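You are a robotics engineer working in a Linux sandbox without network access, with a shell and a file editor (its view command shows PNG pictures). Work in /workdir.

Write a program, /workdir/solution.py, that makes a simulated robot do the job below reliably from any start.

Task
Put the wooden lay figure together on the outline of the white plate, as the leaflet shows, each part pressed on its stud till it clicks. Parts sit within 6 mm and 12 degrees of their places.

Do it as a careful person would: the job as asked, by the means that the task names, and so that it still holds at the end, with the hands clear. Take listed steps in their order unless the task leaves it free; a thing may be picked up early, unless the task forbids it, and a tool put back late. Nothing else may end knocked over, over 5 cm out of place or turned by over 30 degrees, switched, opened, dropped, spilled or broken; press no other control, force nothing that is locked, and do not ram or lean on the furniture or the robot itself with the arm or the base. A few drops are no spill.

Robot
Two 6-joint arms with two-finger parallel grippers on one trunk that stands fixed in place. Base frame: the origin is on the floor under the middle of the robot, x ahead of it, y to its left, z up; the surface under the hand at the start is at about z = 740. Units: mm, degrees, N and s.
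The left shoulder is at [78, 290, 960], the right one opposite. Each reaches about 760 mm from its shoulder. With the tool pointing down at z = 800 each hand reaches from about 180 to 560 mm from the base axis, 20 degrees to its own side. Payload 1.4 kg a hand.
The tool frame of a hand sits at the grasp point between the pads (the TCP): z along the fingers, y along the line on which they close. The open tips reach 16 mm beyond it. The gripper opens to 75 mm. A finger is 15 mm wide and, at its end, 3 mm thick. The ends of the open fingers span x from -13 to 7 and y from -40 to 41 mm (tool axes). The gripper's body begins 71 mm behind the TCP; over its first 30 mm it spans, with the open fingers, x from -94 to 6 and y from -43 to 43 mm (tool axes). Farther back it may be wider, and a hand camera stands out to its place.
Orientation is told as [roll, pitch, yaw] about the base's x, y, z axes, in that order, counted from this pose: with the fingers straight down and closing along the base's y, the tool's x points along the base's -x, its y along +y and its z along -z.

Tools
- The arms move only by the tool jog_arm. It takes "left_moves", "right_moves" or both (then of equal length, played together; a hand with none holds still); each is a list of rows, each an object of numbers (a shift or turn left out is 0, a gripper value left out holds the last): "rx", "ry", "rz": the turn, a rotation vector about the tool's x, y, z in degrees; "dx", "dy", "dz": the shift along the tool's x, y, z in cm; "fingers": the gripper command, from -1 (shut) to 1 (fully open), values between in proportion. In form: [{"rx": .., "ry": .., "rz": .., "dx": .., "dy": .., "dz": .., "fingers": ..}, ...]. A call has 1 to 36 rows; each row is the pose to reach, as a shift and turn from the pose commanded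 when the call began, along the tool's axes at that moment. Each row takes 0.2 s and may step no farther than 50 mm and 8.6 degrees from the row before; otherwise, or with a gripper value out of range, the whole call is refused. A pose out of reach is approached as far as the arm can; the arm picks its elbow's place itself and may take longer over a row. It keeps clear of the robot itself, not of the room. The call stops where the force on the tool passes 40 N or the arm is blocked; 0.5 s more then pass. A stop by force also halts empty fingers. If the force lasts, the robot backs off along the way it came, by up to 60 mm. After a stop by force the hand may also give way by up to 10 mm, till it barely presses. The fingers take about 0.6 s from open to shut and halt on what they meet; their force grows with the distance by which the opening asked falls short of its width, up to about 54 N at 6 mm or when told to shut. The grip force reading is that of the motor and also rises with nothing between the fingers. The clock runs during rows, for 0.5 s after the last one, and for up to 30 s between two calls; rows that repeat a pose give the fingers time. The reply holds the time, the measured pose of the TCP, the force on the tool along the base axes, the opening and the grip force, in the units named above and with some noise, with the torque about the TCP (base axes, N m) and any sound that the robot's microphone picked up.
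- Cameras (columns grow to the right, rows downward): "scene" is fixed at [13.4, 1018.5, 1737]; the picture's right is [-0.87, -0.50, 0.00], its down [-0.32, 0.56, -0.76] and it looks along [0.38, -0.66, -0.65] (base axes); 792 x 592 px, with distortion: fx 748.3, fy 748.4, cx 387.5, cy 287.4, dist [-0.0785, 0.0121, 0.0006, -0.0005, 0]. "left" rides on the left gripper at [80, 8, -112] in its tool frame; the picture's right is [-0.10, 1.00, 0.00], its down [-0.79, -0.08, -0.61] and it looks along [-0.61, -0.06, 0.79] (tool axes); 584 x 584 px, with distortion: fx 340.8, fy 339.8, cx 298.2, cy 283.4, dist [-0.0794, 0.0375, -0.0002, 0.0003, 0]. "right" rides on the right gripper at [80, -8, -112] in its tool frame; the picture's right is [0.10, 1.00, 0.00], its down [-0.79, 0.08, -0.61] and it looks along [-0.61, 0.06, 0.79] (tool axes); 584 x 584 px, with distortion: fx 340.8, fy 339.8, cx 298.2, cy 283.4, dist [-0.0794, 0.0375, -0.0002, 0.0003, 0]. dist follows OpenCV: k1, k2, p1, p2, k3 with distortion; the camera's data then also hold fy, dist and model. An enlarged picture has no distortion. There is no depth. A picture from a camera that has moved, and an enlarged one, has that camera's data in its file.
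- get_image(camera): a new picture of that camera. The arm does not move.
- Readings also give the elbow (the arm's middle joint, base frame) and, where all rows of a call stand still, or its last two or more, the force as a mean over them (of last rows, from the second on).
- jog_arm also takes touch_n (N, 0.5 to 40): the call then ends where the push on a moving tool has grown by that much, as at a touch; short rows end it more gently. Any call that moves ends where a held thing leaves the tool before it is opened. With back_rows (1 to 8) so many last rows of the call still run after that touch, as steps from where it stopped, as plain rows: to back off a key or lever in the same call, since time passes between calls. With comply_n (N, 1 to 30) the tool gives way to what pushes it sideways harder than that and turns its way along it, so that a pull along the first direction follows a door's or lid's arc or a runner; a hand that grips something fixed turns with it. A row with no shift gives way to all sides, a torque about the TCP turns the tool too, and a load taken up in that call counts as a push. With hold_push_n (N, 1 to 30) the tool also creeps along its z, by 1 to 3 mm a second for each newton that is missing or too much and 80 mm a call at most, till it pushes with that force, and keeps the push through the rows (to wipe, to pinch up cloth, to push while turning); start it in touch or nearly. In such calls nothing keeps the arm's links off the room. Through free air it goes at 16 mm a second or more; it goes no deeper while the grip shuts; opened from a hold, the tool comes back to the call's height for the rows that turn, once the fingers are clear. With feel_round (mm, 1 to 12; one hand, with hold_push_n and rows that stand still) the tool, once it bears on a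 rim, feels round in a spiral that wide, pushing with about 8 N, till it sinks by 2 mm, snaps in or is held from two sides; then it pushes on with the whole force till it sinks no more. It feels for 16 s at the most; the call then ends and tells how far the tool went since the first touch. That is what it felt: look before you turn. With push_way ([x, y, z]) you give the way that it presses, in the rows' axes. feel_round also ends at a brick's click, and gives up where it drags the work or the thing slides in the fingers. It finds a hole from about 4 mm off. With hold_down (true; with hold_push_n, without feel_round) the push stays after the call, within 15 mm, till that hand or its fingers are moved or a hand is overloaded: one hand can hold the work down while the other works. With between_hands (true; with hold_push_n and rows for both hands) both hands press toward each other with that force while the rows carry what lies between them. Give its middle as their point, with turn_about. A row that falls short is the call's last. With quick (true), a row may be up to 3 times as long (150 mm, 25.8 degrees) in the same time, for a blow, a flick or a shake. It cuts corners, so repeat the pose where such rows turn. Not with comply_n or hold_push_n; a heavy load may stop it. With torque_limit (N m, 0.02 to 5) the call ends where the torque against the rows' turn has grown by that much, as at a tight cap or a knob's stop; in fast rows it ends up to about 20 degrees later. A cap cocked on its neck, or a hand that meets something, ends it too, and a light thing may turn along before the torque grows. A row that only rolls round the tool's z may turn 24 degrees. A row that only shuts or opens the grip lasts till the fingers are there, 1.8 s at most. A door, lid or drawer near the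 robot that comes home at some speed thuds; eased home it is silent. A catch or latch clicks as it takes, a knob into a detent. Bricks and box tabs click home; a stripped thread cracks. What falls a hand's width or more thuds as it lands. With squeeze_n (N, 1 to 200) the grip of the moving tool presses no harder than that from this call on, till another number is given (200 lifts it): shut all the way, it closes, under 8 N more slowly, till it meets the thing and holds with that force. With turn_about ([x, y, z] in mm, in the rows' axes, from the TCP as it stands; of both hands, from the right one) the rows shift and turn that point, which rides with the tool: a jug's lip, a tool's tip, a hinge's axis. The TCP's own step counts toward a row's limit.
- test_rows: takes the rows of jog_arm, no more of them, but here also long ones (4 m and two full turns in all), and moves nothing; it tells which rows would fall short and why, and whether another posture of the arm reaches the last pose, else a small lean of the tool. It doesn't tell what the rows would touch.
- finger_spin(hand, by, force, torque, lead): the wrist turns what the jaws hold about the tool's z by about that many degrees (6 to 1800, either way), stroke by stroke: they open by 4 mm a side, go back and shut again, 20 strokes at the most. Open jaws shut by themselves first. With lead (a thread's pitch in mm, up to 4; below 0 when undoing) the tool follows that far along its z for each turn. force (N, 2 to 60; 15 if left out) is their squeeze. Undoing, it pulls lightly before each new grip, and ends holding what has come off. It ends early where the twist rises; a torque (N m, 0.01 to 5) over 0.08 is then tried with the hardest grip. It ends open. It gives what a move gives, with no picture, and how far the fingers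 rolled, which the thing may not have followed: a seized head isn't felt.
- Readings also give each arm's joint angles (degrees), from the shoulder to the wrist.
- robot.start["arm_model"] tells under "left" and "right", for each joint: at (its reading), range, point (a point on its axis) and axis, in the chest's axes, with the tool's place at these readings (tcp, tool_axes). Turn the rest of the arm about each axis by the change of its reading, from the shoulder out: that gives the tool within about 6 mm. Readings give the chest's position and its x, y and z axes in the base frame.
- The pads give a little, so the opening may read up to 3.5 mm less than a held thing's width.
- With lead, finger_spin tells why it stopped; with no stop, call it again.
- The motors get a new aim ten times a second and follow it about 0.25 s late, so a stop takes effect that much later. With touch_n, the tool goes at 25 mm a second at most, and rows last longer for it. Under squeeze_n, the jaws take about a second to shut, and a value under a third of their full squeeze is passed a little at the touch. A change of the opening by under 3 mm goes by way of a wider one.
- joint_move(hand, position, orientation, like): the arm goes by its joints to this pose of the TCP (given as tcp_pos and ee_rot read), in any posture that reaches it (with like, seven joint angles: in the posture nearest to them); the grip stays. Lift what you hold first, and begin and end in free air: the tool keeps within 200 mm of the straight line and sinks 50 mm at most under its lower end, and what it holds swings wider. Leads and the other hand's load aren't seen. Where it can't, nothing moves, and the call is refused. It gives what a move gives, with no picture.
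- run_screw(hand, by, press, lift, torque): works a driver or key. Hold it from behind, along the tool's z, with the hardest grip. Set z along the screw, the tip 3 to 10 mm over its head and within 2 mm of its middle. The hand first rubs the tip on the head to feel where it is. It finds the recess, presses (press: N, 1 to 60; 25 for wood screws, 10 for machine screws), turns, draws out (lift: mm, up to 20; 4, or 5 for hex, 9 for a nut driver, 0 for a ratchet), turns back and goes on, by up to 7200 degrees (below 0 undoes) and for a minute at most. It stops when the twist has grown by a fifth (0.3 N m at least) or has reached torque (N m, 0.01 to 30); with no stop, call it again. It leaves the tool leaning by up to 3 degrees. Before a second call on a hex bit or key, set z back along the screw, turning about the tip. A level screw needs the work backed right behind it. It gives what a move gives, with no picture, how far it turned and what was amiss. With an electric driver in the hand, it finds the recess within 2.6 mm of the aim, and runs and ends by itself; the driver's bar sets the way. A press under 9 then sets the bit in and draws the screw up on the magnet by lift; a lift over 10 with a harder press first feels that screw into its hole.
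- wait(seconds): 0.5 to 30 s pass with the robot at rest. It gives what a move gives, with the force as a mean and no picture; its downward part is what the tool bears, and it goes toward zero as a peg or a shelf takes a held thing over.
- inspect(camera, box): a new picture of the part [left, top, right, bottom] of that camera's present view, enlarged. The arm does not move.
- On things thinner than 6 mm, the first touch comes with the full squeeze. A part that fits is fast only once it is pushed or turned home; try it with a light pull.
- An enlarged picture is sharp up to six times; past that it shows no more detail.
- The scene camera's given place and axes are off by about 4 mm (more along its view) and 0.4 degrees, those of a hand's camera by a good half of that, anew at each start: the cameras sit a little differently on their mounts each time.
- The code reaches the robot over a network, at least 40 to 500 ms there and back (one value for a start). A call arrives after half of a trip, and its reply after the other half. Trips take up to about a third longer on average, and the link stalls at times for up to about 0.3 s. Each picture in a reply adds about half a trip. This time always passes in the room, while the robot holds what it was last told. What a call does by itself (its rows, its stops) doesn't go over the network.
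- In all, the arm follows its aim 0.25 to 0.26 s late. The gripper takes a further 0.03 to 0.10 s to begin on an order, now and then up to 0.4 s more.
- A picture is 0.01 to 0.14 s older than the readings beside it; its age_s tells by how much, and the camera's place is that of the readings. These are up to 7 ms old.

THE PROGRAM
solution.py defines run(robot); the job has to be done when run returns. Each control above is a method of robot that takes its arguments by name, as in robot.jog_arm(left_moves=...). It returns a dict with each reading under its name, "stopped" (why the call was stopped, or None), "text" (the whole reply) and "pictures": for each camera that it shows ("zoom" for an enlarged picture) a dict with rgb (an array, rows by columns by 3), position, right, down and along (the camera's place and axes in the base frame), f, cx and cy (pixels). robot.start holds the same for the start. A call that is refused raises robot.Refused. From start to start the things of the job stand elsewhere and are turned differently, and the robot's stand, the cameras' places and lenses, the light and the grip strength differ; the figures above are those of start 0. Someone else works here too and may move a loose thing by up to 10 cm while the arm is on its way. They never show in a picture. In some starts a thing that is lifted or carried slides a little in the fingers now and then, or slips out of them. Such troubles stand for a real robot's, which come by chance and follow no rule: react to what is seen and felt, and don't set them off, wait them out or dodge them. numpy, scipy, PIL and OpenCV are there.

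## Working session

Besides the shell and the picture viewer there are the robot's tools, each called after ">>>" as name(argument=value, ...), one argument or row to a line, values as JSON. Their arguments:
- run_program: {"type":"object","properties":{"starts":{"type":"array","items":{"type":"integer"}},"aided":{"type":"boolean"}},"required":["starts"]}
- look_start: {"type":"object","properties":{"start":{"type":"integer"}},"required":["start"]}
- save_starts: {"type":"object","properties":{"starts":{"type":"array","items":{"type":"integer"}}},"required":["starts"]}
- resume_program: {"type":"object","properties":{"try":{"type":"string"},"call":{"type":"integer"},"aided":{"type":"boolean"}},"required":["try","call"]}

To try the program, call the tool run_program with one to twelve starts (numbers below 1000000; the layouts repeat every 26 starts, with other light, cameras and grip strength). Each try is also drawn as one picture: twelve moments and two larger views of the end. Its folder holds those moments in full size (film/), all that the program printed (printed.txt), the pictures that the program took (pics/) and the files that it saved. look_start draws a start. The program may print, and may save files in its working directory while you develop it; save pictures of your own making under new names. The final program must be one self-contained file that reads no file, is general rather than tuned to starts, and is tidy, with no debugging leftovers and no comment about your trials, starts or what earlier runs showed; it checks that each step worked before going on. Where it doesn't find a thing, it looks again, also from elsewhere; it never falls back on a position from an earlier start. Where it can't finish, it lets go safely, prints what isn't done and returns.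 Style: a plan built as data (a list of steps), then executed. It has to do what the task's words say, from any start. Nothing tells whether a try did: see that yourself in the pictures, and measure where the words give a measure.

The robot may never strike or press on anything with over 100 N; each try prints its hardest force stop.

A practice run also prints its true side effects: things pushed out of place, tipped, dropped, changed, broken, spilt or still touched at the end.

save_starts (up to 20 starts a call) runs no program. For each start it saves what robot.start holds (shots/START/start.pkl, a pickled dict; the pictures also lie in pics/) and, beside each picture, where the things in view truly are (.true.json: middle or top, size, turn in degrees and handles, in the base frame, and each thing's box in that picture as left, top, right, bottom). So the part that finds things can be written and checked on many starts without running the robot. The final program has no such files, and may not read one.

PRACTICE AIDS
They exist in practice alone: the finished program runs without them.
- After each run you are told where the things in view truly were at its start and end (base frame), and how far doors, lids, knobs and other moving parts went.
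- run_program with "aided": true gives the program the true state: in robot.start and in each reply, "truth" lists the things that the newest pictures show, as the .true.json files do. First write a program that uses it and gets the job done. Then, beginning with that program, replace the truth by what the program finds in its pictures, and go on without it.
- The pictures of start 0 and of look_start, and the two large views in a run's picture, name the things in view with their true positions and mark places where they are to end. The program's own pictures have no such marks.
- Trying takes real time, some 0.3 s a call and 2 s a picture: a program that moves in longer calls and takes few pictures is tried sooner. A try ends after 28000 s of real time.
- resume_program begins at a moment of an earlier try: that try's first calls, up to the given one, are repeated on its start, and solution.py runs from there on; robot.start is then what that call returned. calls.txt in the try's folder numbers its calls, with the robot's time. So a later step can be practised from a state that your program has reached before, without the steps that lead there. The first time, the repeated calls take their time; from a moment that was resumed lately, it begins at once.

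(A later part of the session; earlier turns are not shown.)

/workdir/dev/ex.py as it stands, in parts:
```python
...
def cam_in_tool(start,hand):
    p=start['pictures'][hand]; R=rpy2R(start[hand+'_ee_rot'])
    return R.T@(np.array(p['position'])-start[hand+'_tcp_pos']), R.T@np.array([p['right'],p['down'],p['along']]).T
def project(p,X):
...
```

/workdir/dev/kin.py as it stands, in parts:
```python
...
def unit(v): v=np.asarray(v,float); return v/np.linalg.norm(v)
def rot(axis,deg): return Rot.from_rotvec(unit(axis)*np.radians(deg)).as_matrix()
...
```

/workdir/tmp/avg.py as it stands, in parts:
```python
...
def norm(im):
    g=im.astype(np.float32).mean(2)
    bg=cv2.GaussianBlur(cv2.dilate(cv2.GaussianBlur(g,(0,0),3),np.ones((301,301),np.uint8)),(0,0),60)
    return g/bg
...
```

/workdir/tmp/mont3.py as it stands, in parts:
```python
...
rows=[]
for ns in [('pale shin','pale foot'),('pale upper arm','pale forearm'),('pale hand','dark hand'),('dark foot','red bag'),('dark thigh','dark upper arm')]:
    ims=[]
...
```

View /workdir/tmp/avg.png

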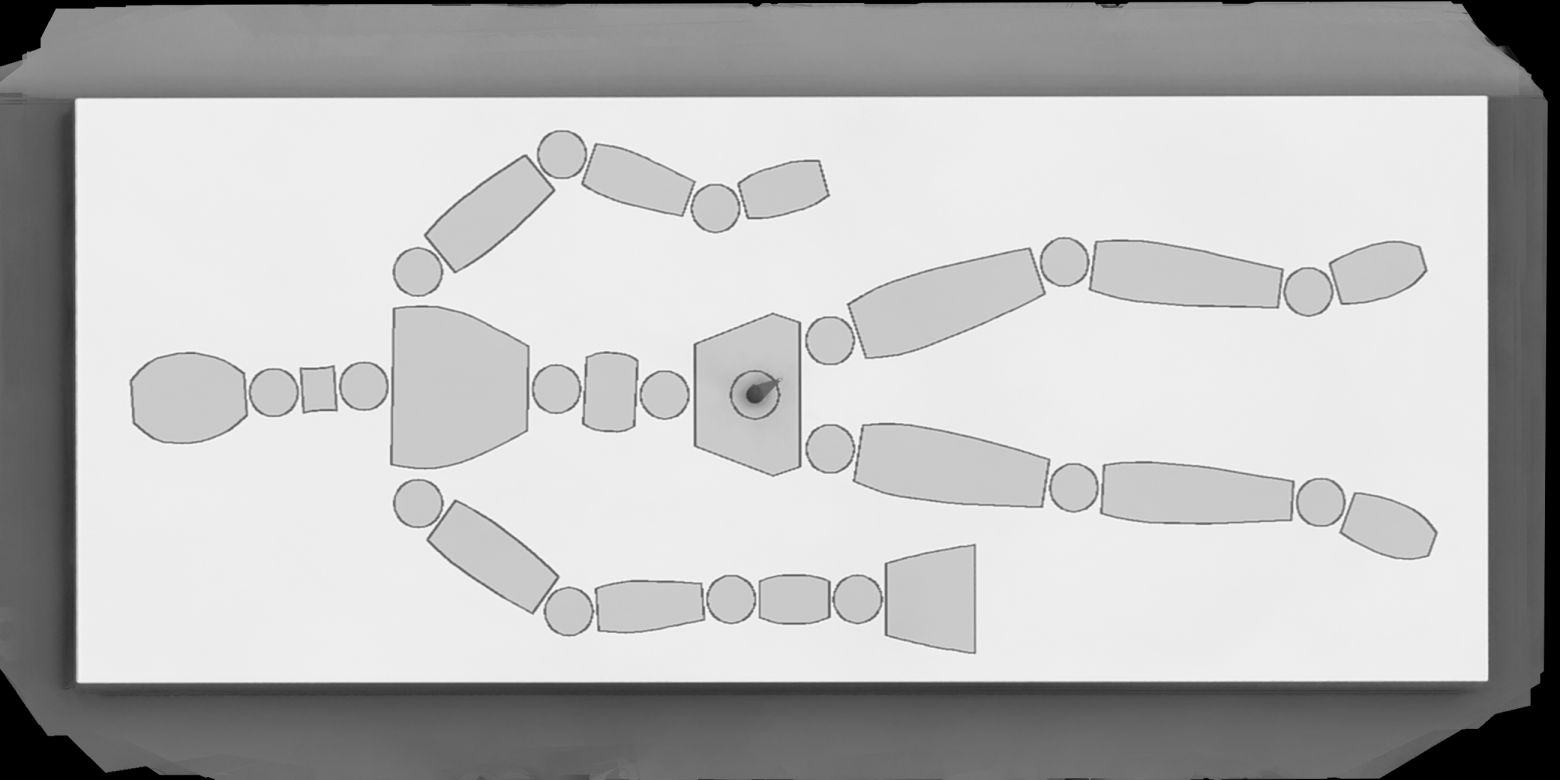

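```bash
cd /workdir; cat > tmp/extract.py <<'E'
import cv2,numpy as np,pickle
from scipy import ndimage as ni
from scipy.optimize import least_squares
av=np.load('tmp/avg.npy')
m=((av>0.74)&(av<0.9)).astype(np.uint8); m[:175]=0;m[1125:]=0;m[:,:140]=0;m[:,2465:]=0
m=cv2.morphologyEx(m,cv2.MORPH_OPEN,np.ones((5,5),np.uint8))
n,lab,st,cen=cv2.connectedComponentsWithStats(m,connectivity=4)
shapes=[]
for i in range(1,n):
    if st[i,4]<1000: continue
    c=max(cv2.findContours((lab==i).astype(np.uint8),cv2.RETR_EXTERNAL,cv2.CHAIN_APPROX_NONE)[0],key=len)[:,0].astype(float)
    if st[i,4]<5500 and abs(cen[i][0]-1258)<20 and abs(cen[i][1]-657)<20:
        a=np.linspace(0,2*np.pi,200,endpoint=False); a=a[(a>0.3)&(a<5.0)]; c=np.c_[1258+38*np.cos(a),657+38*np.sin(a)]; nrm=np.c_[np.cos(a),np.sin(a)]
    else:
        cs=ni.gaussian_filter1d(c,3,axis=0,mode='wrap'); t=np.roll(cs,-1,0)-np.roll(cs,1,0); t/=np.linalg.norm(t,axis=1)[:,None]; nrm=np.c_[t[:,1],-t[:,0]]
        if ((c-cen[i])*nrm).sum()<0: nrm=-nrm
    s=np.arange(-1,6,.1); P=c[:,None]+s[None,:,None]*nrm[:,None]
    v=ni.map_coordinates(av,[P[...,1],P[...,0]],order=3); k=v.argmin(1)
    shapes.append(P[np.arange(len(c)),k])
circ=[];poly=[]
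for P in shapes:
    r=least_squares(lambda p:np.linalg.norm(P-p[:2],axis=1)-p[2],[*P.mean(0),40],loss='soft_l1',f_scale=.3)
    (circ if np.std(r.fun)<1 else poly).append((r.x,P))
o=min(circ,key=lambda c:np.hypot(c[0][0]-1258,c[0][1]-657))[0][:2]
tf=lambda P:(P-o)*[.2,-.2]
C=np.array([tf(c[0][:2]) for c in circ]); print('radii',np.round([c[0][2]*.2 for c in circ],2))
# plate edges
def edge(p0,p1,nr):
    t=np.linspace(0,1,60)[:,None]; c=np.array(p0)+t*(np.array(p1)-p0); s=np.arange(-10,10,.1); P=c[:,None]+s[None,:,None]*np.array(nr)
    v=ni.map_coordinates(av,[P[...,1],P[...,0]],order=3); k=np.abs(np.gradient(v,axis=1)).argmax(1); Q=tf(P[np.arange(60),k]); return Q
for nm,e in dict(top=edge([200,163],[2400,161],[0,1]),bot=edge([200,1137],[2400,1135],[0,1]),l=edge([127,200],[127,1100],[1,0]),r=edge([2480,200],[2480,1100],[1,0])).items():
    k=1 if nm in('top','bot') else 0; print(nm,np.polyfit(e[:,1-k],e[:,k],1))
print(C.round(2))
pickle.dump((C,[tf(p[1]) for p in poly]),open('tmp/outline.pkl','wb'))
E
python3 tmp/extract.py; cat > tmp/prof.py <<'E'
import pickle,numpy as np
C,polys=pickle.load(open('tmp/outline.pkl','rb'))
def J(x,y): return C[np.argmin(np.hypot(C[:,0]-(x-755)/3,C[:,1]+(y-394)/3))]
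def B(x,y): p=np.array([(x-755)/3,-(y-394)/3]); return min(polys,key=lambda P:np.linalg.norm(P.mean(0)-p))
parts=dict(pelvis=((755,394),None,(750,394),0),waist=((664,394),(556,388),(610,392),0),chest=((556,388),(364,386),(460,388),0),neck=((364,386),(274,392),(318,388),0),head=((274,392),None,(188,398),184),
pthigh=((830,448),(1073,487),(950,465),0),pshin=((1073,487),(1320,502),(1200,493),0),pfoot=((1320,502),None,(1390,527),-20),
dthigh=((830,340),(1064,261),(945,303),0),dshin=((1064,261),(1308,291),(1185,275),0),dfoot=((1308,291),None,(1378,273),16),
pua=((418,503),(568,611),(492,557),0),pfa=((568,611),(731,599),(650,605),0),phand=((731,599),(857,599),(795,599),0),bag=((857,599),None,(930,599),0),
dua=((418,271),(561,154),(490,213),0),dfa=((561,154),(715,208),(638,180),0),dhand=((715,208),None,(783,190),15))
for n,(a,b,c,ang) in parts.items():
    a=J(*a);P=B(*c)-a
    if b is not None: d=J(*b)-a; L=np.linalg.norm(d); ang=np.degrees(np.arctan2(d[1],d[0]))
    else:
        L=0
        from scipy.spatial import cKDTree
        best=[]
        for t in np.arange(ang-6,ang+6,.1):
            u=np.array([np.cos(np.radians(t)),np.sin(np.radians(t))]); Q=P@np.array([u,[-u[1],u[0]]]).T
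            best.append((cKDTree(Q).query(Q*[1,-1])[0].mean(),t))
        ang=min(best)[1]
    u=np.array([np.cos(np.radians(ang)),np.sin(np.radians(ang))]); Q=P@np.array([u,[-u[1],u[0]]]).T
    mid=np.abs(Q[:,1])<2.5; xm=Q[:,0].mean(); x0=np.median(Q[mid&(Q[:,0]<xm),0]); x1=np.median(Q[mid&(Q[:,0]>xm),0])
    S=Q[(Q[:,0]>x0+.7)&(Q[:,0]<x1-.7)]
    ts=np.linspace(0,1,9); w=[]
    for t in ts:
        x=x0+t*(x1-x0); k=np.abs(S[:,0]-x)<(x1-x0)/8*(1.0 if t in(0,1) else .3)+.3; w.append(np.polyval(np.polyfit(S[k,0]-x,np.abs(S[k,1]),1),0))
    print(f'{n:7s} at {a.round(2)} ang {ang:.2f} L {L:.2f} body {x0:.2f} {x1:.2f} w',np.round(w,2),'asym %.2f'%((S[S[:,1]>0,1].mean()+S[S[:,1]<0,1].mean())/2))
    if n=='chest': print('  sh',(J(418,503)-a)@np.array([u,[-u[1],u[0]]]).T,(J(418,271)-a)@np.array([u,[-u[1],u[0]]]).T)
E
python3 tmp/prof.py
```

```text
radii [7.95 7.92 7.94 7.93 7.91 7.93 7.93 7.94 7.94 7.94 7.95 7.94 7.92 7.93
 7.95 7.95 7.95 7.92]
top [1.71490313e-03 9.92750234e+01]
bot [ 1.01654247e-03 -9.57970647e+01]
l [-1.70109290e-03 -2.26492933e+02]
r [-6.21857923e-04  2.44327083e+02]
[[-6.4280e+01  8.0090e+01]
 [-1.3090e+01  6.2150e+01]
 [ 1.0324e+02  4.4250e+01]
 [-1.1231e+02  4.0930e+01]
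 [ 1.8452e+02  3.4350e+01]
 [ 2.5070e+01  1.8040e+01]
 [-1.3032e+02  2.8800e+00]
 [-6.6100e+01  1.9200e+00]
 [-1.6035e+02  7.7000e-01]
 [-3.0060e+01 -3.0000e-02]
 [ 0.0000e+00 -0.0000e+00]
 [ 2.5130e+01 -1.8000e+01]
 [ 1.0636e+02 -3.0940e+01]
 [ 1.8862e+02 -3.5830e+01]
 [-1.1219e+02 -3.6220e+01]
 [-7.8900e+00 -6.8160e+01]
 [ 3.4260e+01 -6.8120e+01]
 [-6.2030e+01 -7.2260e+01]]
pelvis  at [ 0. -0.] ang 0.20 L 0.00 body -19.94 15.02 w [17.01 18.69 20.37 22.06 23.74 25.42 26.74 25.49 24.03] asym 0.04
waist   at [-3.006e+01 -3.000e-02] ang 176.89 L 36.09 body 9.65 26.60 w [11.04 12.08 12.75 12.98 13.02 13.04 12.74 12.04 11.06] asym 0.03
chest   at [-66.1    1.92] ang 179.14 L 64.23 body 9.57 54.64 w [14.02 17.15 20.   22.81 25.   26.37 26.94 26.71 26.02] asym 0.04
  sh [45.51706232 38.8298085 ] [ 46.78882929 -38.31636382]
neck    at [-130.32    2.88] ang -175.97 L 30.11 body 9.64 20.60 w [7.37 7.18 7.04 7.01 6.94 7.01 7.04 7.18 7.34] asym -0.00
head    at [-160.35    0.77] ang 183.70 L 0.00 body 9.50 47.20 w [ 7.07 10.56 12.9  14.3  14.92 14.72 13.92 11.43  7.23] asym -0.00
pthigh  at [ 25.13 -18.  ] ang -9.06 L 82.26 body 9.55 72.67 w [ 9.47 11.16 11.91 11.8  11.5  10.87 10.01  9.07  8.02] asym 0.02
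pshin   at [106.36 -30.94] ang -3.40 L 82.40 body 9.63 72.91 w [8.16 9.37 9.96 9.78 9.5  8.9  8.05 7.24 6.44] asym -0.00
pfoot   at [188.62 -35.83] ang -20.60 L 0.00 body 9.66 39.75 w [7.02 7.85 8.44 8.81 8.91 8.7  7.88 6.4  4.13] asym 0.05
dthigh  at [25.07 18.04] ang 18.54 L 82.45 body 9.59 72.84 w [ 9.48 11.16 11.94 11.83 11.45 10.79  9.96  9.12  8.02] asym -0.00
dshin   at [103.24  44.25] ang -6.95 L 81.88 body 9.56 72.37 w [ 8.06  9.38 10.    9.82  9.47  8.78  7.94  7.15  6.45] asym -0.01
dfoot   at [184.52  34.35] ang 16.20 L 0.00 body 9.47 39.67 w [7.01 7.87 8.49 8.82 9.   8.67 7.93 6.4  4.12] asym -0.02
pua     at [-112.19  -36.22] ang -35.69 L 61.77 body 9.51 52.25 w [8.12 8.84 9.33 9.47 9.36 9.12 8.78 8.18 7.48] asym 0.03
pfa     at [-62.03 -72.26] ang 4.32 L 54.29 body 9.55 44.75 w [7.05 7.82 8.34 8.45 8.14 7.65 7.19 6.6  5.99] asym -0.00
phand   at [ -7.89 -68.16] ang 0.05 L 42.15 body 9.51 32.69 w [6.   7.03 7.78 8.04 8.05 8.03 7.73 7.02 6.04] asym -0.04
bag     at [ 34.26 -68.12] ang 0.10 L 0.00 body 9.47 39.05 w [11.96 12.95 13.9  14.75 15.6  16.33 16.89 17.54 18.04] asym -0.04
dua     at [-112.31   40.93] ang 39.18 L 61.97 body 9.56 52.46 w [7.99 8.8  9.3  9.47 9.32 9.15 8.72 8.16 7.6 ] asym 0.02
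dfa     at [-64.28  80.09] ang -19.31 L 54.24 body 9.54 44.62 w [7.11 7.9  8.38 8.44 8.15 7.65 7.19 6.61 6.05] asym -0.00
dhand   at [-13.09  62.15] ang 15.60 L 0.00 body 9.51 37.41 w [5.97 7.01 7.72 7.97 7.98 8.01 7.72 7.03 5.97] asym 0.00
```

```bash
cd /workdir; cat > tmp/mont4.py <<'E'
import pickle,cv2,numpy as np,sys
D=pickle.load(open('runs/005_start5/shots.pkl','rb'))
def get(n,k,box):
    s=[s for s in D['shots'] if s['name']==n and s['kind']!='scene'][k]
    x,y,w=box; im=s['pic']['rgb'][::-1,::-1,::-1][y:y+w,x:x+w]
    im=np.clip(255*(im/ max(1,np.percentile(im,99.5)))**.8,0,255).astype(np.uint8)
    return cv2.resize(im,(600,600),interpolation=cv2.INTER_CUBIC)
a=[get('wooden waist',0,(170,160,200)),get('wooden waist',1,(160,160,250)),get('wooden pelvis',1,(140,170,310)),get('dark foot',2,(180,190,220)),get('red bag',3,(160,180,260)),get('wooden head',1,(190,180,260))]
cv2.imwrite('tmp/p0.png',np.vstack([np.hstack(a[:3]),np.hstack(a[3:])]))
E
python3 tmp/mont4.py
```

```text
(no output)
```

View /workdir/tmp/p0.png

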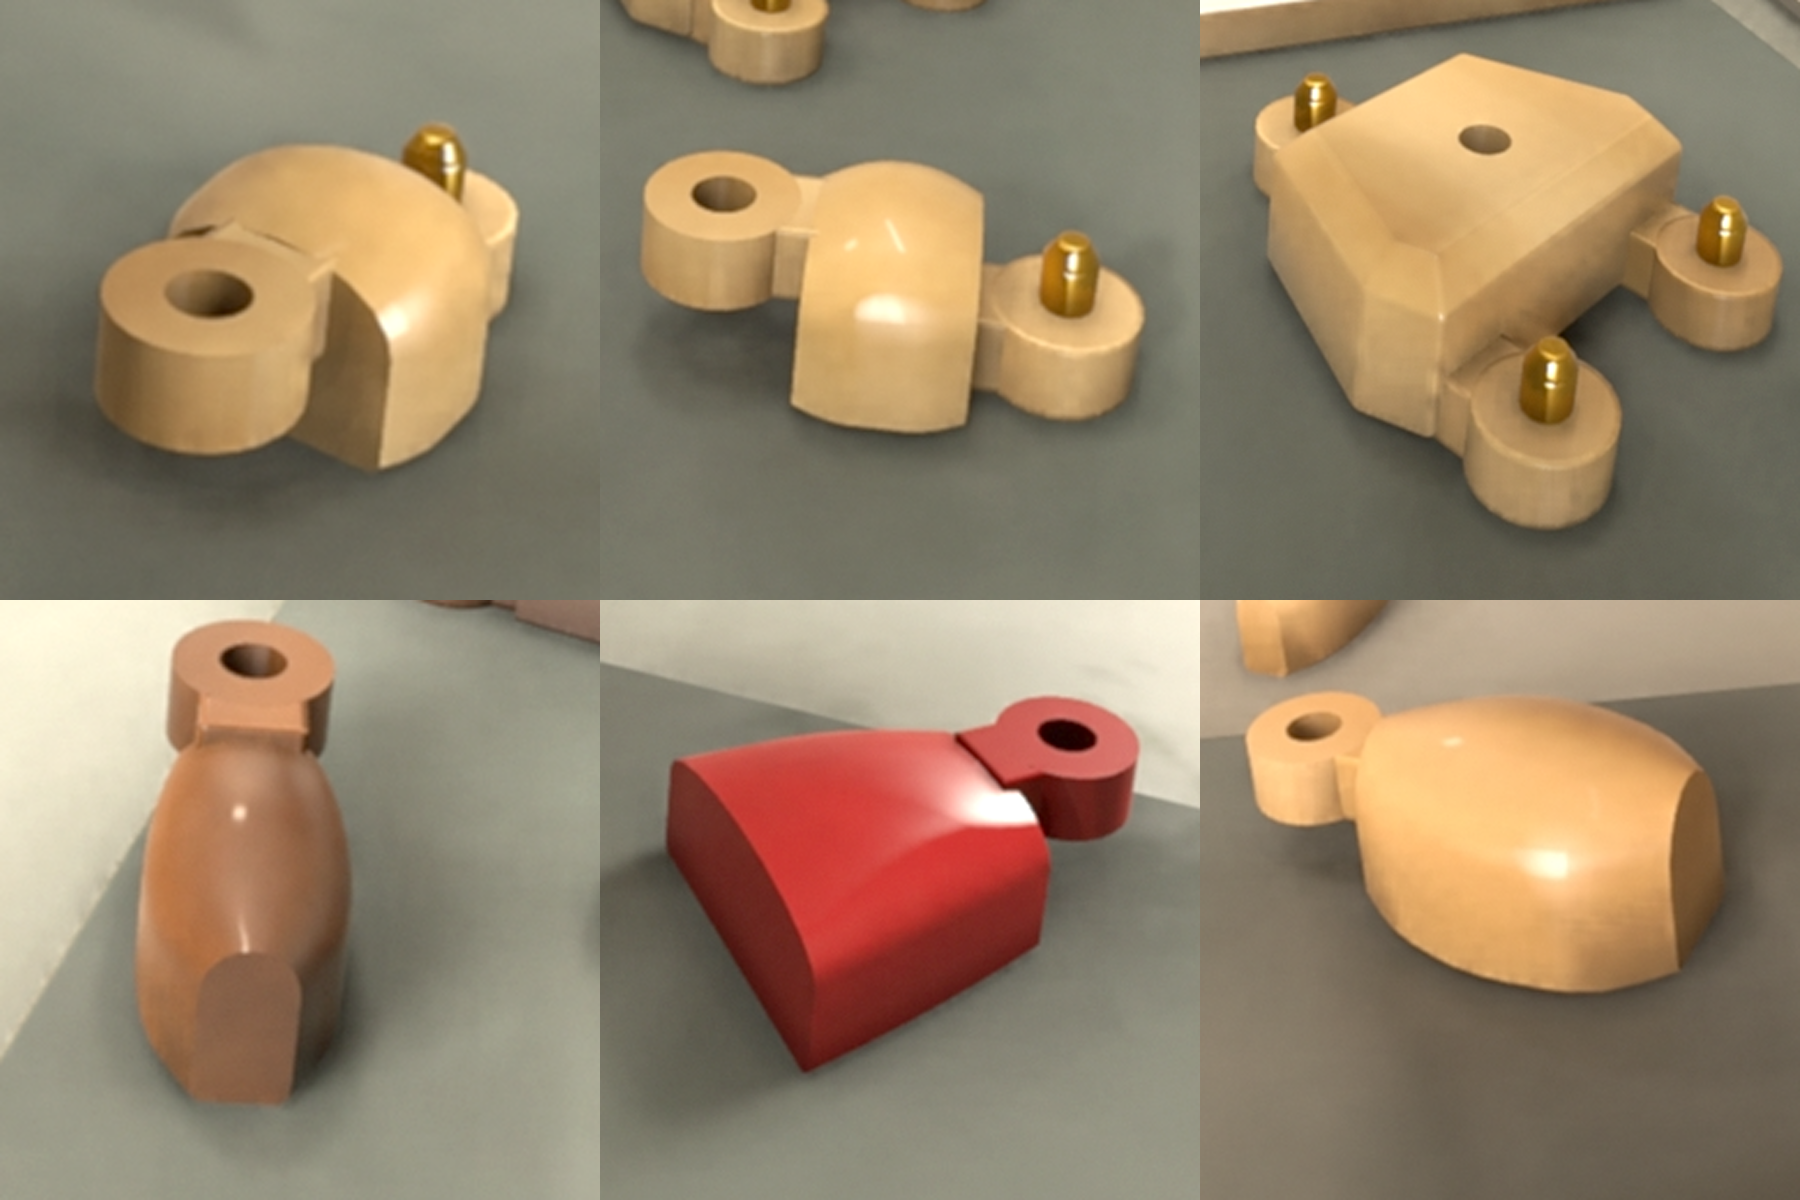

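```bash
cd /workdir; cat > dev/shape0.py <<'E'
"""parametric models for measuring"""
import numpy as np, cv2
from scipy.spatial import ConvexHull
from scipy.interpolate import PchipInterpolator
from kin import *
W=dict(waist=[11,12,12.7,13,13,13,12.7,12,11],chest=[14,17.1,20,22.8,25,26.3,26.9,26.7,26],neck=[7.4,7.2,7.05,7,7,7,7.05,7.2,7.4],
head=[7,10.5,12.9,14.3,14.9,14.7,13.9,11.4,7.2],thigh=[9.5,11.1,11.9,11.8,11.5,10.8,10,9.1,8],shin=[8.1,9.4,10,9.8,9.5,8.8,8,7.2,6.45],
foot=[7,7.85,8.45,8.8,8.95,8.7,7.9,6.4,4.1],arm=[8,8.8,9.3,9.45,9.35,9.1,8.75,8.15,7.5],forearm=[7.05,7.85,8.35,8.45,8.15,7.65,7.2,6.6,6],
hand=[6,7,7.75,8,8,8,7.75,7,6],bag=[12,12.95,13.9,14.75,15.6,16.3,16.9,17.5,18])
H=dict(pelvis=20,waist=19,chest=22,neck=17,head=22,thigh=20,shin=18,foot=16,arm=18,forearm=17,hand=16,bag=16)
PARTS={'wooden pelvis':('pelvis',(0,0),(10,0),[(-30,0),(25,-18),(25,18)]),
'wooden waist':('waist',(-30,0),(-66,2),[(-66,2)]),'wooden chest':('chest',(-66,2),(-130,3),[(-130,3),(-112,-36),(-112,41)]),
'wooden neck':('neck',(-130,3),(-160,1),[(-160,1)]),'wooden head':('head',(-160,1),(-207,-2),[]),
'pale thigh':('thigh',(25,-18),(106,-31),[(106,-31)]),'pale shin':('shin',(106,-31),(188,-36),[(188,-36)]),'pale foot':('foot',(188,-36),(225,-50),[]),
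'dark thigh':('thigh',(25,18),(103,44),[(103,44)]),'dark shin':('shin',(103,44),(184,34),[(184,34)]),'dark foot':('foot',(184,34),(222,45),[]),
'pale upper arm':('arm',(-112,-36),(-62,-72),[(-62,-72)]),'pale forearm':('forearm',(-62,-72),(-8,-68),[(-8,-68)]),'pale hand':('hand',(-8,-68),(34,-68),[(34,-68)]),
'dark upper arm':('arm',(-112,41),(-64,80),[(-64,80)]),'dark forearm':('forearm',(-64,80),(-13,62),[(-13,62)]),'dark hand':('hand',(-13,62),(23,72),[]),
'red bag':('bag',(34,-68),(73,-68),[])}
G=dict(lug=8,e0=8.2,e1=16,hole=3.0,sr=2.7,sc=13,st=16,tr=1.3,nw=5,nl=12,side=.55,endh=.3,pz=14,ps=.75,R=8.0)
def ring(c,r,z,n=32):
    a=np.arange(n)*2*np.pi/n; return np.c_[c[0]+r*np.cos(a),c[1]+r*np.sin(a),np.full(n,z)]
def bar(a,b,w,z0,z1):
    a,b=np.array(a,float),np.array(b,float); d=unit(b-a); n=np.array([-d[1],d[0]])*w
    return np.array([[*p,z] for p in(a+n,a-n,b+n,b-n) for z in(z0,z1)])
def frame(name):
    k,a,b,st=PARTS[name]; d=np.subtract(b,a); ang=np.degrees(np.arctan2(d[1],d[0])); R=rot([0,0,1],ang)
    return k,np.hypot(*d),ang,[(R.T@[*(np.subtract(s,a)),0])[:2] for s in st]
def solids(name,g=G):
    k,L,ang,studs=frame(name); S=[]
    if k=='pelvis':
        o=np.array([[-20,17],[6,27],[15,24],[15,-24],[6,-27],[-20,-17.]]); c=o.mean(0)
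        S.append(np.vstack([np.c_[o,np.zeros(6)],np.c_[o,np.full(6,g['pz'])],np.c_[c+(o-c)*g['ps'],np.full(6,20)]])); hole=(0,20)
        mid=np.array([0,0.])
    else:
        x1=L-9.5 if studs else L; w=np.array(W[k]); pts=[]
        for x,ww in zip(np.linspace(9.5,x1,9),w):
            h=H[k]*(1-g.get('endh_'+k,g['endh'])*(1-ww/w.max())); a=np.linspace(0,np.pi,13); s=g.get('side_'+k,g['side'])*h
            pts+=[np.c_[np.full(13,x),ww*np.cos(a),s+(h-s)*np.sin(a)],[[x,ww,0],[x,-ww,0]]]
        S.append(np.vstack(pts))
        S.append(np.vstack([ring((0,0),g['R'],g['e0']),ring((0,0),g['R'],g['e1'])])); hole=(g['e0'],g['e1'])
        S.append(bar((4,0),(g['nl'],0),g['nw'],g['e0'],g['e1'])); mid=np.array([(9.5+x1)/2,0])
    for s in studs:
        S.append(np.vstack([ring(s,g['R'],0),ring(s,g['R'],g['lug'])]))
        S.append(np.vstack([ring(s,g['sr'],g['lug'],16),ring(s,g['sr'],g['sc'],16),ring(s,g['tr'],g['st'],16)]))
        S.append(bar(s,s+unit(mid-s)*14,g['nw'],0,g['lug']))
    return S,hole
class Model:
    def __init__(s,name,g=G,step=0.8):
        S,hole=solids(name,g); s.planes=[]; rows=[]; s.verts=np.vstack(S)
        for i,pts in enumerate(S):
            h=ConvexHull(pts); s.planes.append(np.unique(h.equations.round(4),axis=0)); N=h.equations[:,:3]
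            for f,(tri,nb) in enumerate(zip(h.simplices,h.neighbors)):
                for k in range(3):
                    if nb[k]>f and N[f]@N[nb[k]]<0.99999:
                        a,b=pts[tri[k-1]],pts[tri[k-2]]; l=np.linalg.norm(b-a); n=max(1,round(l/step))
                        for t in (np.arange(n)+.5)/n: rows.append([*(a+t*(b-a)),*((b-a)/l),*N[f],*N[nb[k]],i,l/n])
        for z,up in zip(hole,(-1,1)):
            for a in np.arange(24)*np.pi/12:
                c,sn=np.cos(a),np.sin(a); rows.append([g['hole']*c,g['hole']*sn,z,-sn,c,0,0,0,up,0,0,up,-1,.8])
        r=np.array(rows); s.P,s.T,s.N1,s.N2,s.id,s.len=r[:,:3],r[:,3:6],r[:,6:9],r[:,9:12],r[:,12].astype(int),r[:,13]
        s.sharp=((s.N1*s.N2).sum(1)<.6)|(s.id<0)
    def contour(s,eye):
        v=eye-s.P; f1=(s.N1*v).sum(1)>0; f2=(s.N2*v).sum(1)>0
        k=np.flatnonzero((f1!=f2)|(s.sharp&f1&f2)); P,v=s.P[k],v[k]; ok=np.ones(len(k),bool); over=np.zeros(len(k),bool)
        for i,pl in enumerate(s.planes):
            d0=P@pl[:,:3].T+pl[:,3]; dv=v@pl[:,:3].T
            with np.errstate(all='ignore'): t=-(d0+.05)/dv
            t0=np.where(dv<0,t,-9).max(1); t1=np.where(dv>0,t,9).min(1); other=(s.id[k]!=i)&(s.id[k]>=0)
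            ok&=~(other&((t0<t1)&(t1>0)|(d0.max(1)<.1)))
            if i==0: ok&=~((s.id[k]<0)&(t0<t1)&(t1>0.01))
            over|=other&(t0<t1)
        k,v=k[ok],v[ok]; m=np.cross(s.T[k],v); m/=np.linalg.norm(m,axis=1)[:,None]
        m*=np.sign((m*(s.N1[k]+s.N2[k])).sum(1)+1e-9)[:,None]
        return s.P[k],m,(f1!=f2)[k]&~over[ok],s.len[k]
def camT(p):
    T=np.eye(4); T[:3,:3]=np.array([p['right'],p['down'],p['along']]).T; u,_,vt=np.linalg.svd(T[:3,:3]); T[:3,:3]=u@vt; T[:3,3]=p['position']; return T
def proj(p,X): return X[...,:2]/X[...,2:]*p['f']+[p['cx'],p['cy']]
def measure(p,img,M,T,rng):
    Ti=np.linalg.inv(T); P,m,outer,w=M.contour(Ti[:3,3]); X=P@T[:3,:3].T+T[:3,3]; mc=m@T[:3,:3].T
    uv=proj(p,X); n=mc[:,:2]/np.linalg.norm(mc[:,:2],axis=1)[:,None]
    s=np.arange(-rng-1,rng+1.01,.5); q=(uv[:,None]+s[None,:,None]*n[:,None]).astype(np.float32)
    prof=cv2.remap(img,q,None,cv2.INTER_CUBIC,borderMode=cv2.BORDER_REPLICATE); g=prof[:,2:]-prof[:,:-2]; s=s[1:-1]
    mag=np.linalg.norm(g,axis=2); ch=-(g[...,0]-g[...,2])
    sc=np.where(outer[:,None],(np.maximum(ch,0)*2+mag*.5) if rng>4 else mag,mag*(rng<=4))*np.exp(-.5*(s/rng)**2)
    k=sc.argmax(1).clip(1,len(s)-2); i=np.arange(len(k)); a,b,c=mag[i,k-1],mag[i,k],mag[i,k+1]
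    off=s[k]+.5*np.clip(.5*(a-c)/np.minimum(a-2*b+c,-1e-6),-1,1); good=(sc[i,k]>3)&(k>1)&(k<len(s)-2)
    return P,X,uv,n,off,good,w,outer
def refine(p,img,M,T,ranges=(40,25,15,8,8,4,4,3,3)):
    for rng in ranges:
        P,X,uv,n,off,good,w,outer=measure(p,img,M,T,rng)
        c=X.mean(0); gr=np.c_[n,-(n*X[:,:2]).sum(1)/X[:,2]]*(p['f']/X[:,2:]); J=np.c_[np.cross(X-c,gr),gr]; d=np.zeros(6)
        lam=np.array([1,1,1,0,0,0])*(3e4 if rng>8 else 3e2)+np.array([0,0,0,.01,.01,3 if rng>8 else .1])
        for it in range(6):
            r=off-J@d; ww=good*w/(1+(r/(rng*.2 if it>2 else rng*.5))**2)
            d=np.linalg.solve(J.T@(J*ww[:,None])+np.diag(lam),J.T@(ww*off))
        D=np.eye(4); D[:3,:3]=Rot.from_rotvec(d[:3]).as_matrix(); D[:3,3]=c+d[3:]-D[:3,:3]@c; T=D@T
    return T,np.mean(good&(np.abs(off-J@d)<1))
def draw(p,M,T):
    im=p['rgb'][:,:,::-1].copy(); P,m,outer,w=M.contour(np.linalg.inv(T)[:3,3]); uv=proj(p,P@T[:3,:3].T+T[:3,3])
    c=uv.mean(0); h=int(np.abs(uv-c).max()*1.15); k=240/h
    A=np.array([[k,0,240-k*c[0]],[0,k,240-k*c[1]]]); im=cv2.warpAffine(im,A,(480,480),flags=cv2.INTER_CUBIC)
    for u,o in zip(uv@A[:,:2].T+A[:,2],outer): cv2.circle(im,(int(u[0]*16),int(u[1]*16)),14,(0,255,0) if o else (255,0,0),-1,cv2.LINE_AA,4)
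    return im
E
cat > tmp/fit0.py <<'E'
import sys; sys.path.insert(0,'dev')
from shape0 import *
import pickle
D=pickle.load(open('runs/005_start5/shots.pkl','rb')); tr=D['truth']
tr['red bag']=dict(centre=[454,-331,757],yaw=45,foot_top_z=[749,765],tilt=0)
res=[];ims=[]
for s in D['shots']:
    n=s['name']
    if s['kind']=='scene' or n not in tr or tr[n]['tilt']>10: continue
    M=Model(n); k,L,ang,_=frame(n); v=M.verts@rot([0,0,1],ang).T; c=(v.min(0)+v.max(0))/2
    t=tr[n]; Tw=np.eye(4); Tw[:3,:3]=rot([0,0,1],t['yaw']+ang); Tw[:3,3]=t['centre']-rot([0,0,1],t['yaw'])@c
    p=s['pic']; T0=np.linalg.inv(camT(p))@Tw; img=cv2.GaussianBlur(p['rgb'].astype(np.float32),(0,0),1.0)
    T,q=refine(p,img,M,T0); E=camT(p)@T@np.linalg.inv(Tw); cw=np.array(t['centre'])
    print(n,s['kind'],(v.max(0)-v.min(0)).round(),t.get('size'),'q %.2f'%q,'rot',Rot.from_matrix(E[:3,:3]).as_rotvec(degrees=True).round(1),'pos',(E[:3,:3]@cw+E[:3,3]-cw).round(1))
    res.append((n,p,T,q)); ims.append(draw(p,M,T))
pickle.dump(res,open('tmp/fit0.pkl','wb'))
sel=ims[::4][:12]
cv2.imwrite('tmp/p0.png',np.vstack([np.hstack(sel[i:i+4]) for i in range(0,12,4)]))
E
time python3 tmp/fit0.py
```

```text
wooden pelvis right [71. 54. 20.] [71.0, 54.0, 20.0] q 0.36 rot [ 2.5  0.5 -1.8] pos [3.  2.8 1.5]
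wooden pelvis right [71. 54. 20.] [71.0, 54.0, 20.0] q 0.55 rot [ 3.1  1.9 -1.8] pos [-0.9  4.7  0.9]
wooden pelvis right [71. 54. 20.] [71.0, 54.0, 20.0] q 0.51 rot [ 1.2 -1.2 -2.6] pos [7.9 1.  1.1]
wooden waist right [52. 26. 19.] [52.0, 26.0, 19.0] q 0.66 rot [ 1.9 -0.4 -2.8] pos [4.9 3.9 1.5]
wooden waist right [52. 26. 19.] [52.0, 26.0, 19.0] q 0.71 rot [ 1.4  1.6 -2. ] pos [-1.   4.3 -0.6]
wooden waist right [52. 26. 19.] [52.0, 26.0, 19.0] q 0.63 rot [ 1.2 -1.4 -2.7] pos [ 7.5 -0.4  0.8]
wooden neck left [46. 18. 17.] [46.0, 18.0, 17.0] q 0.74 rot [-2.6 -2.5  3.2] pos [ 7.3 -3.1 -3.3]
wooden neck left [46. 18. 17.] [46.0, 18.0, 17.0] q 0.65 rot [-3.5 -2.1  1.6] pos [ 8.  -2.9  1.8]
wooden neck left [46. 18. 17.] [46.0, 18.0, 17.0] q 0.69 rot [-3.6 -1.4  3.4] pos [ 1.5  4.9 -6.1]
wooden neck left [46. 18. 17.] [46.0, 18.0, 17.0] q 0.70 rot [-3.4 -1.1  3. ] pos [ 3.9 -4.5  4.2]
wooden head left [55. 30. 22.] [55.0, 30.0, 22.0] q 0.79 rot [-4.2 -2.7  0.2] pos [11.   7.7  2.1]
wooden head left [55. 30. 22.] [55.0, 30.0, 22.0] q 0.78 rot [-2.9 -1.7  4.7] pos [ 3.1 13.7 -4.7]
wooden head left [55. 30. 22.] [55.0, 30.0, 22.0] q 0.78 rot [-2.8 -1.6  2.7] pos [ 6.8 -1.3  6. ]
pale thigh left [97. 29. 20.] [97.0, 29.0, 20.0] q 0.72 rot [-4.2 -3.1  0.6] pos [12.1  3.6  2. ]
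pale thigh left [97. 29. 20.] [97.0, 29.0, 20.0] q 0.64 rot [-5.1 -3.2  2.7] pos [ 4.8  8.9 -3.9]
pale thigh left [97. 29. 20.] [97.0, 29.0, 20.0] q 0.49 rot [-2.6  0.4  1.4] pos [ 5.7 -5.3  3.6]
pale shin left [98. 21. 18.] [98.0, 21.0, 18.0] q 0.77 rot [-2.  -2.4  3.8] pos [ 8.4  4.  -2.6]
pale shin left [98. 21. 18.] [98.0, 21.0, 18.0] q 0.61 rot [-3.5 -2.7  0.8] pos [10.9  4.8  2.9]
pale shin left [98. 21. 18.] [98.0, 21.0, 18.0] q 0.66 rot [-1.2 -2.8  4.2] pos [ 2.4 11.1 -4.7]
pale shin left [98. 21. 18.] [98.0, 21.0, 18.0] q 0.76 rot [-2.8 -1.8  3.3] pos [ 7.2 -0.2  5.4]
pale foot left [46. 27. 16.] [46.0, 27.0, 16.0] q 0.74 rot [-3.7 -3.   0.8] pos [9.4 8.  5.4]
pale foot left [46. 27. 16.] [46.0, 27.0, 16.0] q 0.77 rot [-3. -3.  3.] pos [ 4.4 11.9 -0.3]
pale foot left [46. 27. 16.] [46.0, 27.0, 16.0] q 0.72 rot [-2.9 -2.2  3.3] pos [5.9 2.8 8.2]
pale forearm left [70. 20. 17.] [70.0, 20.0, 17.0] q 0.76 rot [-4.4 -1.1  3.6] pos [ 3.4 -6.2 -4.3]
pale forearm left [70. 20. 17.] [70.0, 20.0, 17.0] q 0.67 rot [-4.9 -1.4  0.2] pos [ 6.3 -7.5  1.7]
pale forearm left [70. 20. 17.] [70.0, 20.0, 17.0] q 0.64 rot [-2.7 -2.3  4.5] pos [ 4.4  3.4 -5.8]
pale forearm left [70. 20. 17.] [70.0, 20.0, 17.0] q 0.76 rot [-4.   1.7  3. ] pos [-1.6 -8.8  4.5]
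pale hand left [58. 16. 16.] [58.0, 16.0, 16.0] q 0.80 rot [-2.  -1.   4.5] pos [ 1.8 -4.1 -5.5]
pale hand left [58. 16. 16.] [58.0, 16.0, 16.0] q 0.72 rot [-5.2 -0.3  0.5] pos [ 6.1 -5.8  1.9]
pale hand left [58. 16. 16.] [58.0, 16.0, 16.0] q 0.69 rot [-4.1 -1.3  2.7] pos [ 2.7  3.3 -6. ]
pale hand left [58. 16. 16.] [58.0, 16.0, 16.0] q 0.80 rot [-4.1  0.7  3.1] pos [ 0.8 -6.8  3.6]
dark thigh right [94. 42. 20.] [94.0, 42.0, 20.0] q 0.74 rot [ 1.5 -0.7 -3.4] pos [-0.7  4.6 -0.9]
dark thigh right [94. 42. 20.] [94.0, 42.0, 20.0] q 0.69 rot [ 2.6  0.3 -3.1] pos [0.2 6.3 0.5]
dark thigh right [94. 42. 20.] [94.0, 42.0, 20.0] q 0.52 rot [ 0.5  2.9 -0.7] pos [-6.5  3.2 -1.9]
dark thigh right [94. 42. 20.] [94.0, 42.0, 20.0] q 0.66 rot [ 3.  -2.9 -1.2] pos [ 8.7 -1.5 -2.1]
dark shin right [97. 26. 18.] [97.0, 26.0, 18.0] q 0.77 rot [ 7.1 -2.4 -3.2] pos [ 3.7  2.7 -1.6]
dark shin right [97. 26. 18.] [97.0, 26.0, 18.0] q 0.57 rot [ 9.  -0.5 -2.5] pos [4.  1.8 0.3]
dark shin right [97. 26. 18.] [97.0, 26.0, 18.0] q 0.78 rot [ 7.9  0.4 -2.3] pos [-3.   2.8 -1.6]
dark shin right [97. 26. 18.] [97.0, 26.0, 18.0] q 0.18 rot [-29.  -13.2   0.2] pos [  9.2 -25.  -37.6]
dark foot right [47. 24. 16.] [47.0, 25.0, 16.0] q 0.77 rot [-0.5 -0.2 -2.6] pos [-2.8  2.1  0.2]
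dark foot right [47. 24. 16.] [47.0, 25.0, 16.0] q 0.74 rot [ 1.3  0.2 -2.1] pos [0.1 4.6 0.6]
dark foot right [47. 24. 16.] [47.0, 25.0, 16.0] q 0.75 rot [-1.1 -0.1 -2.6] pos [-6.  -2.3  0.5]
dark foot right [47. 24. 16.] [47.0, 25.0, 16.0] q 0.31 rot [10.1  1.1 -3.7] pos [ 1.8  3.1 -8.3]
dark upper arm left [64. 55. 18.] [64.0, 55.0, 18.0] q 0.77 rot [-4.9  0.   2.3] pos [ 1.8 -7.4 -3.2]
dark upper arm left [64. 55. 18.] [64.0, 55.0, 18.0] q 0.65 rot [-4.5  1.6  0.4] pos [ 2.8 -7.7  2.4]
dark upper arm left [64. 55. 18.] [64.0, 55.0, 18.0] q 0.74 rot [-3.3  2.3  2.3] pos [-5.5 -8.6  4.3]
dark forearm right [67. 34. 17.] [67.0, 34.0, 17.0] q 0.74 rot [ 1.6 -0.9 -3.1] pos [ 2.6  4.4 -0.8]
dark forearm right [67. 34. 17.] [67.0, 34.0, 17.0] q 0.63 rot [ 2.  -0.1 -2.7] pos [3.6 4.4 0.4]
dark forearm right [67. 34. 17.] [67.0, 34.0, 17.0] q 0.78 rot [ 0.1  1.6 -2.4] pos [-3.8  2.2 -0.4]
dark forearm right [67. 34. 17.] [67.0, 34.0, 17.0] q 0.76 rot [ 0.5 -1.7 -2.6] pos [ 7.3 -3.1  0.3]
red bag right [47. 36. 16.] None q 0.83 rot [-0.8 -0.1 -2.7] pos [ 0.1  3.7 -1.4]
red bag right [47. 36. 16.] None q 0.69 rot [ 0.8  1.  -5.9] pos [ 2.5  2.1 -0.1]
red bag right [47. 36. 16.] None q 0.66 rot [-0.9  2.3  0.5] pos [-5.2  2.  -1.8]
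red bag right [47. 36. 16.] None q 0.31 rot [-11.8 -14.9   1.3] pos [  5.9 -29.4 -16.7]
real	0m4.782s
user	0m4.383s
sys	0m0.336s
```

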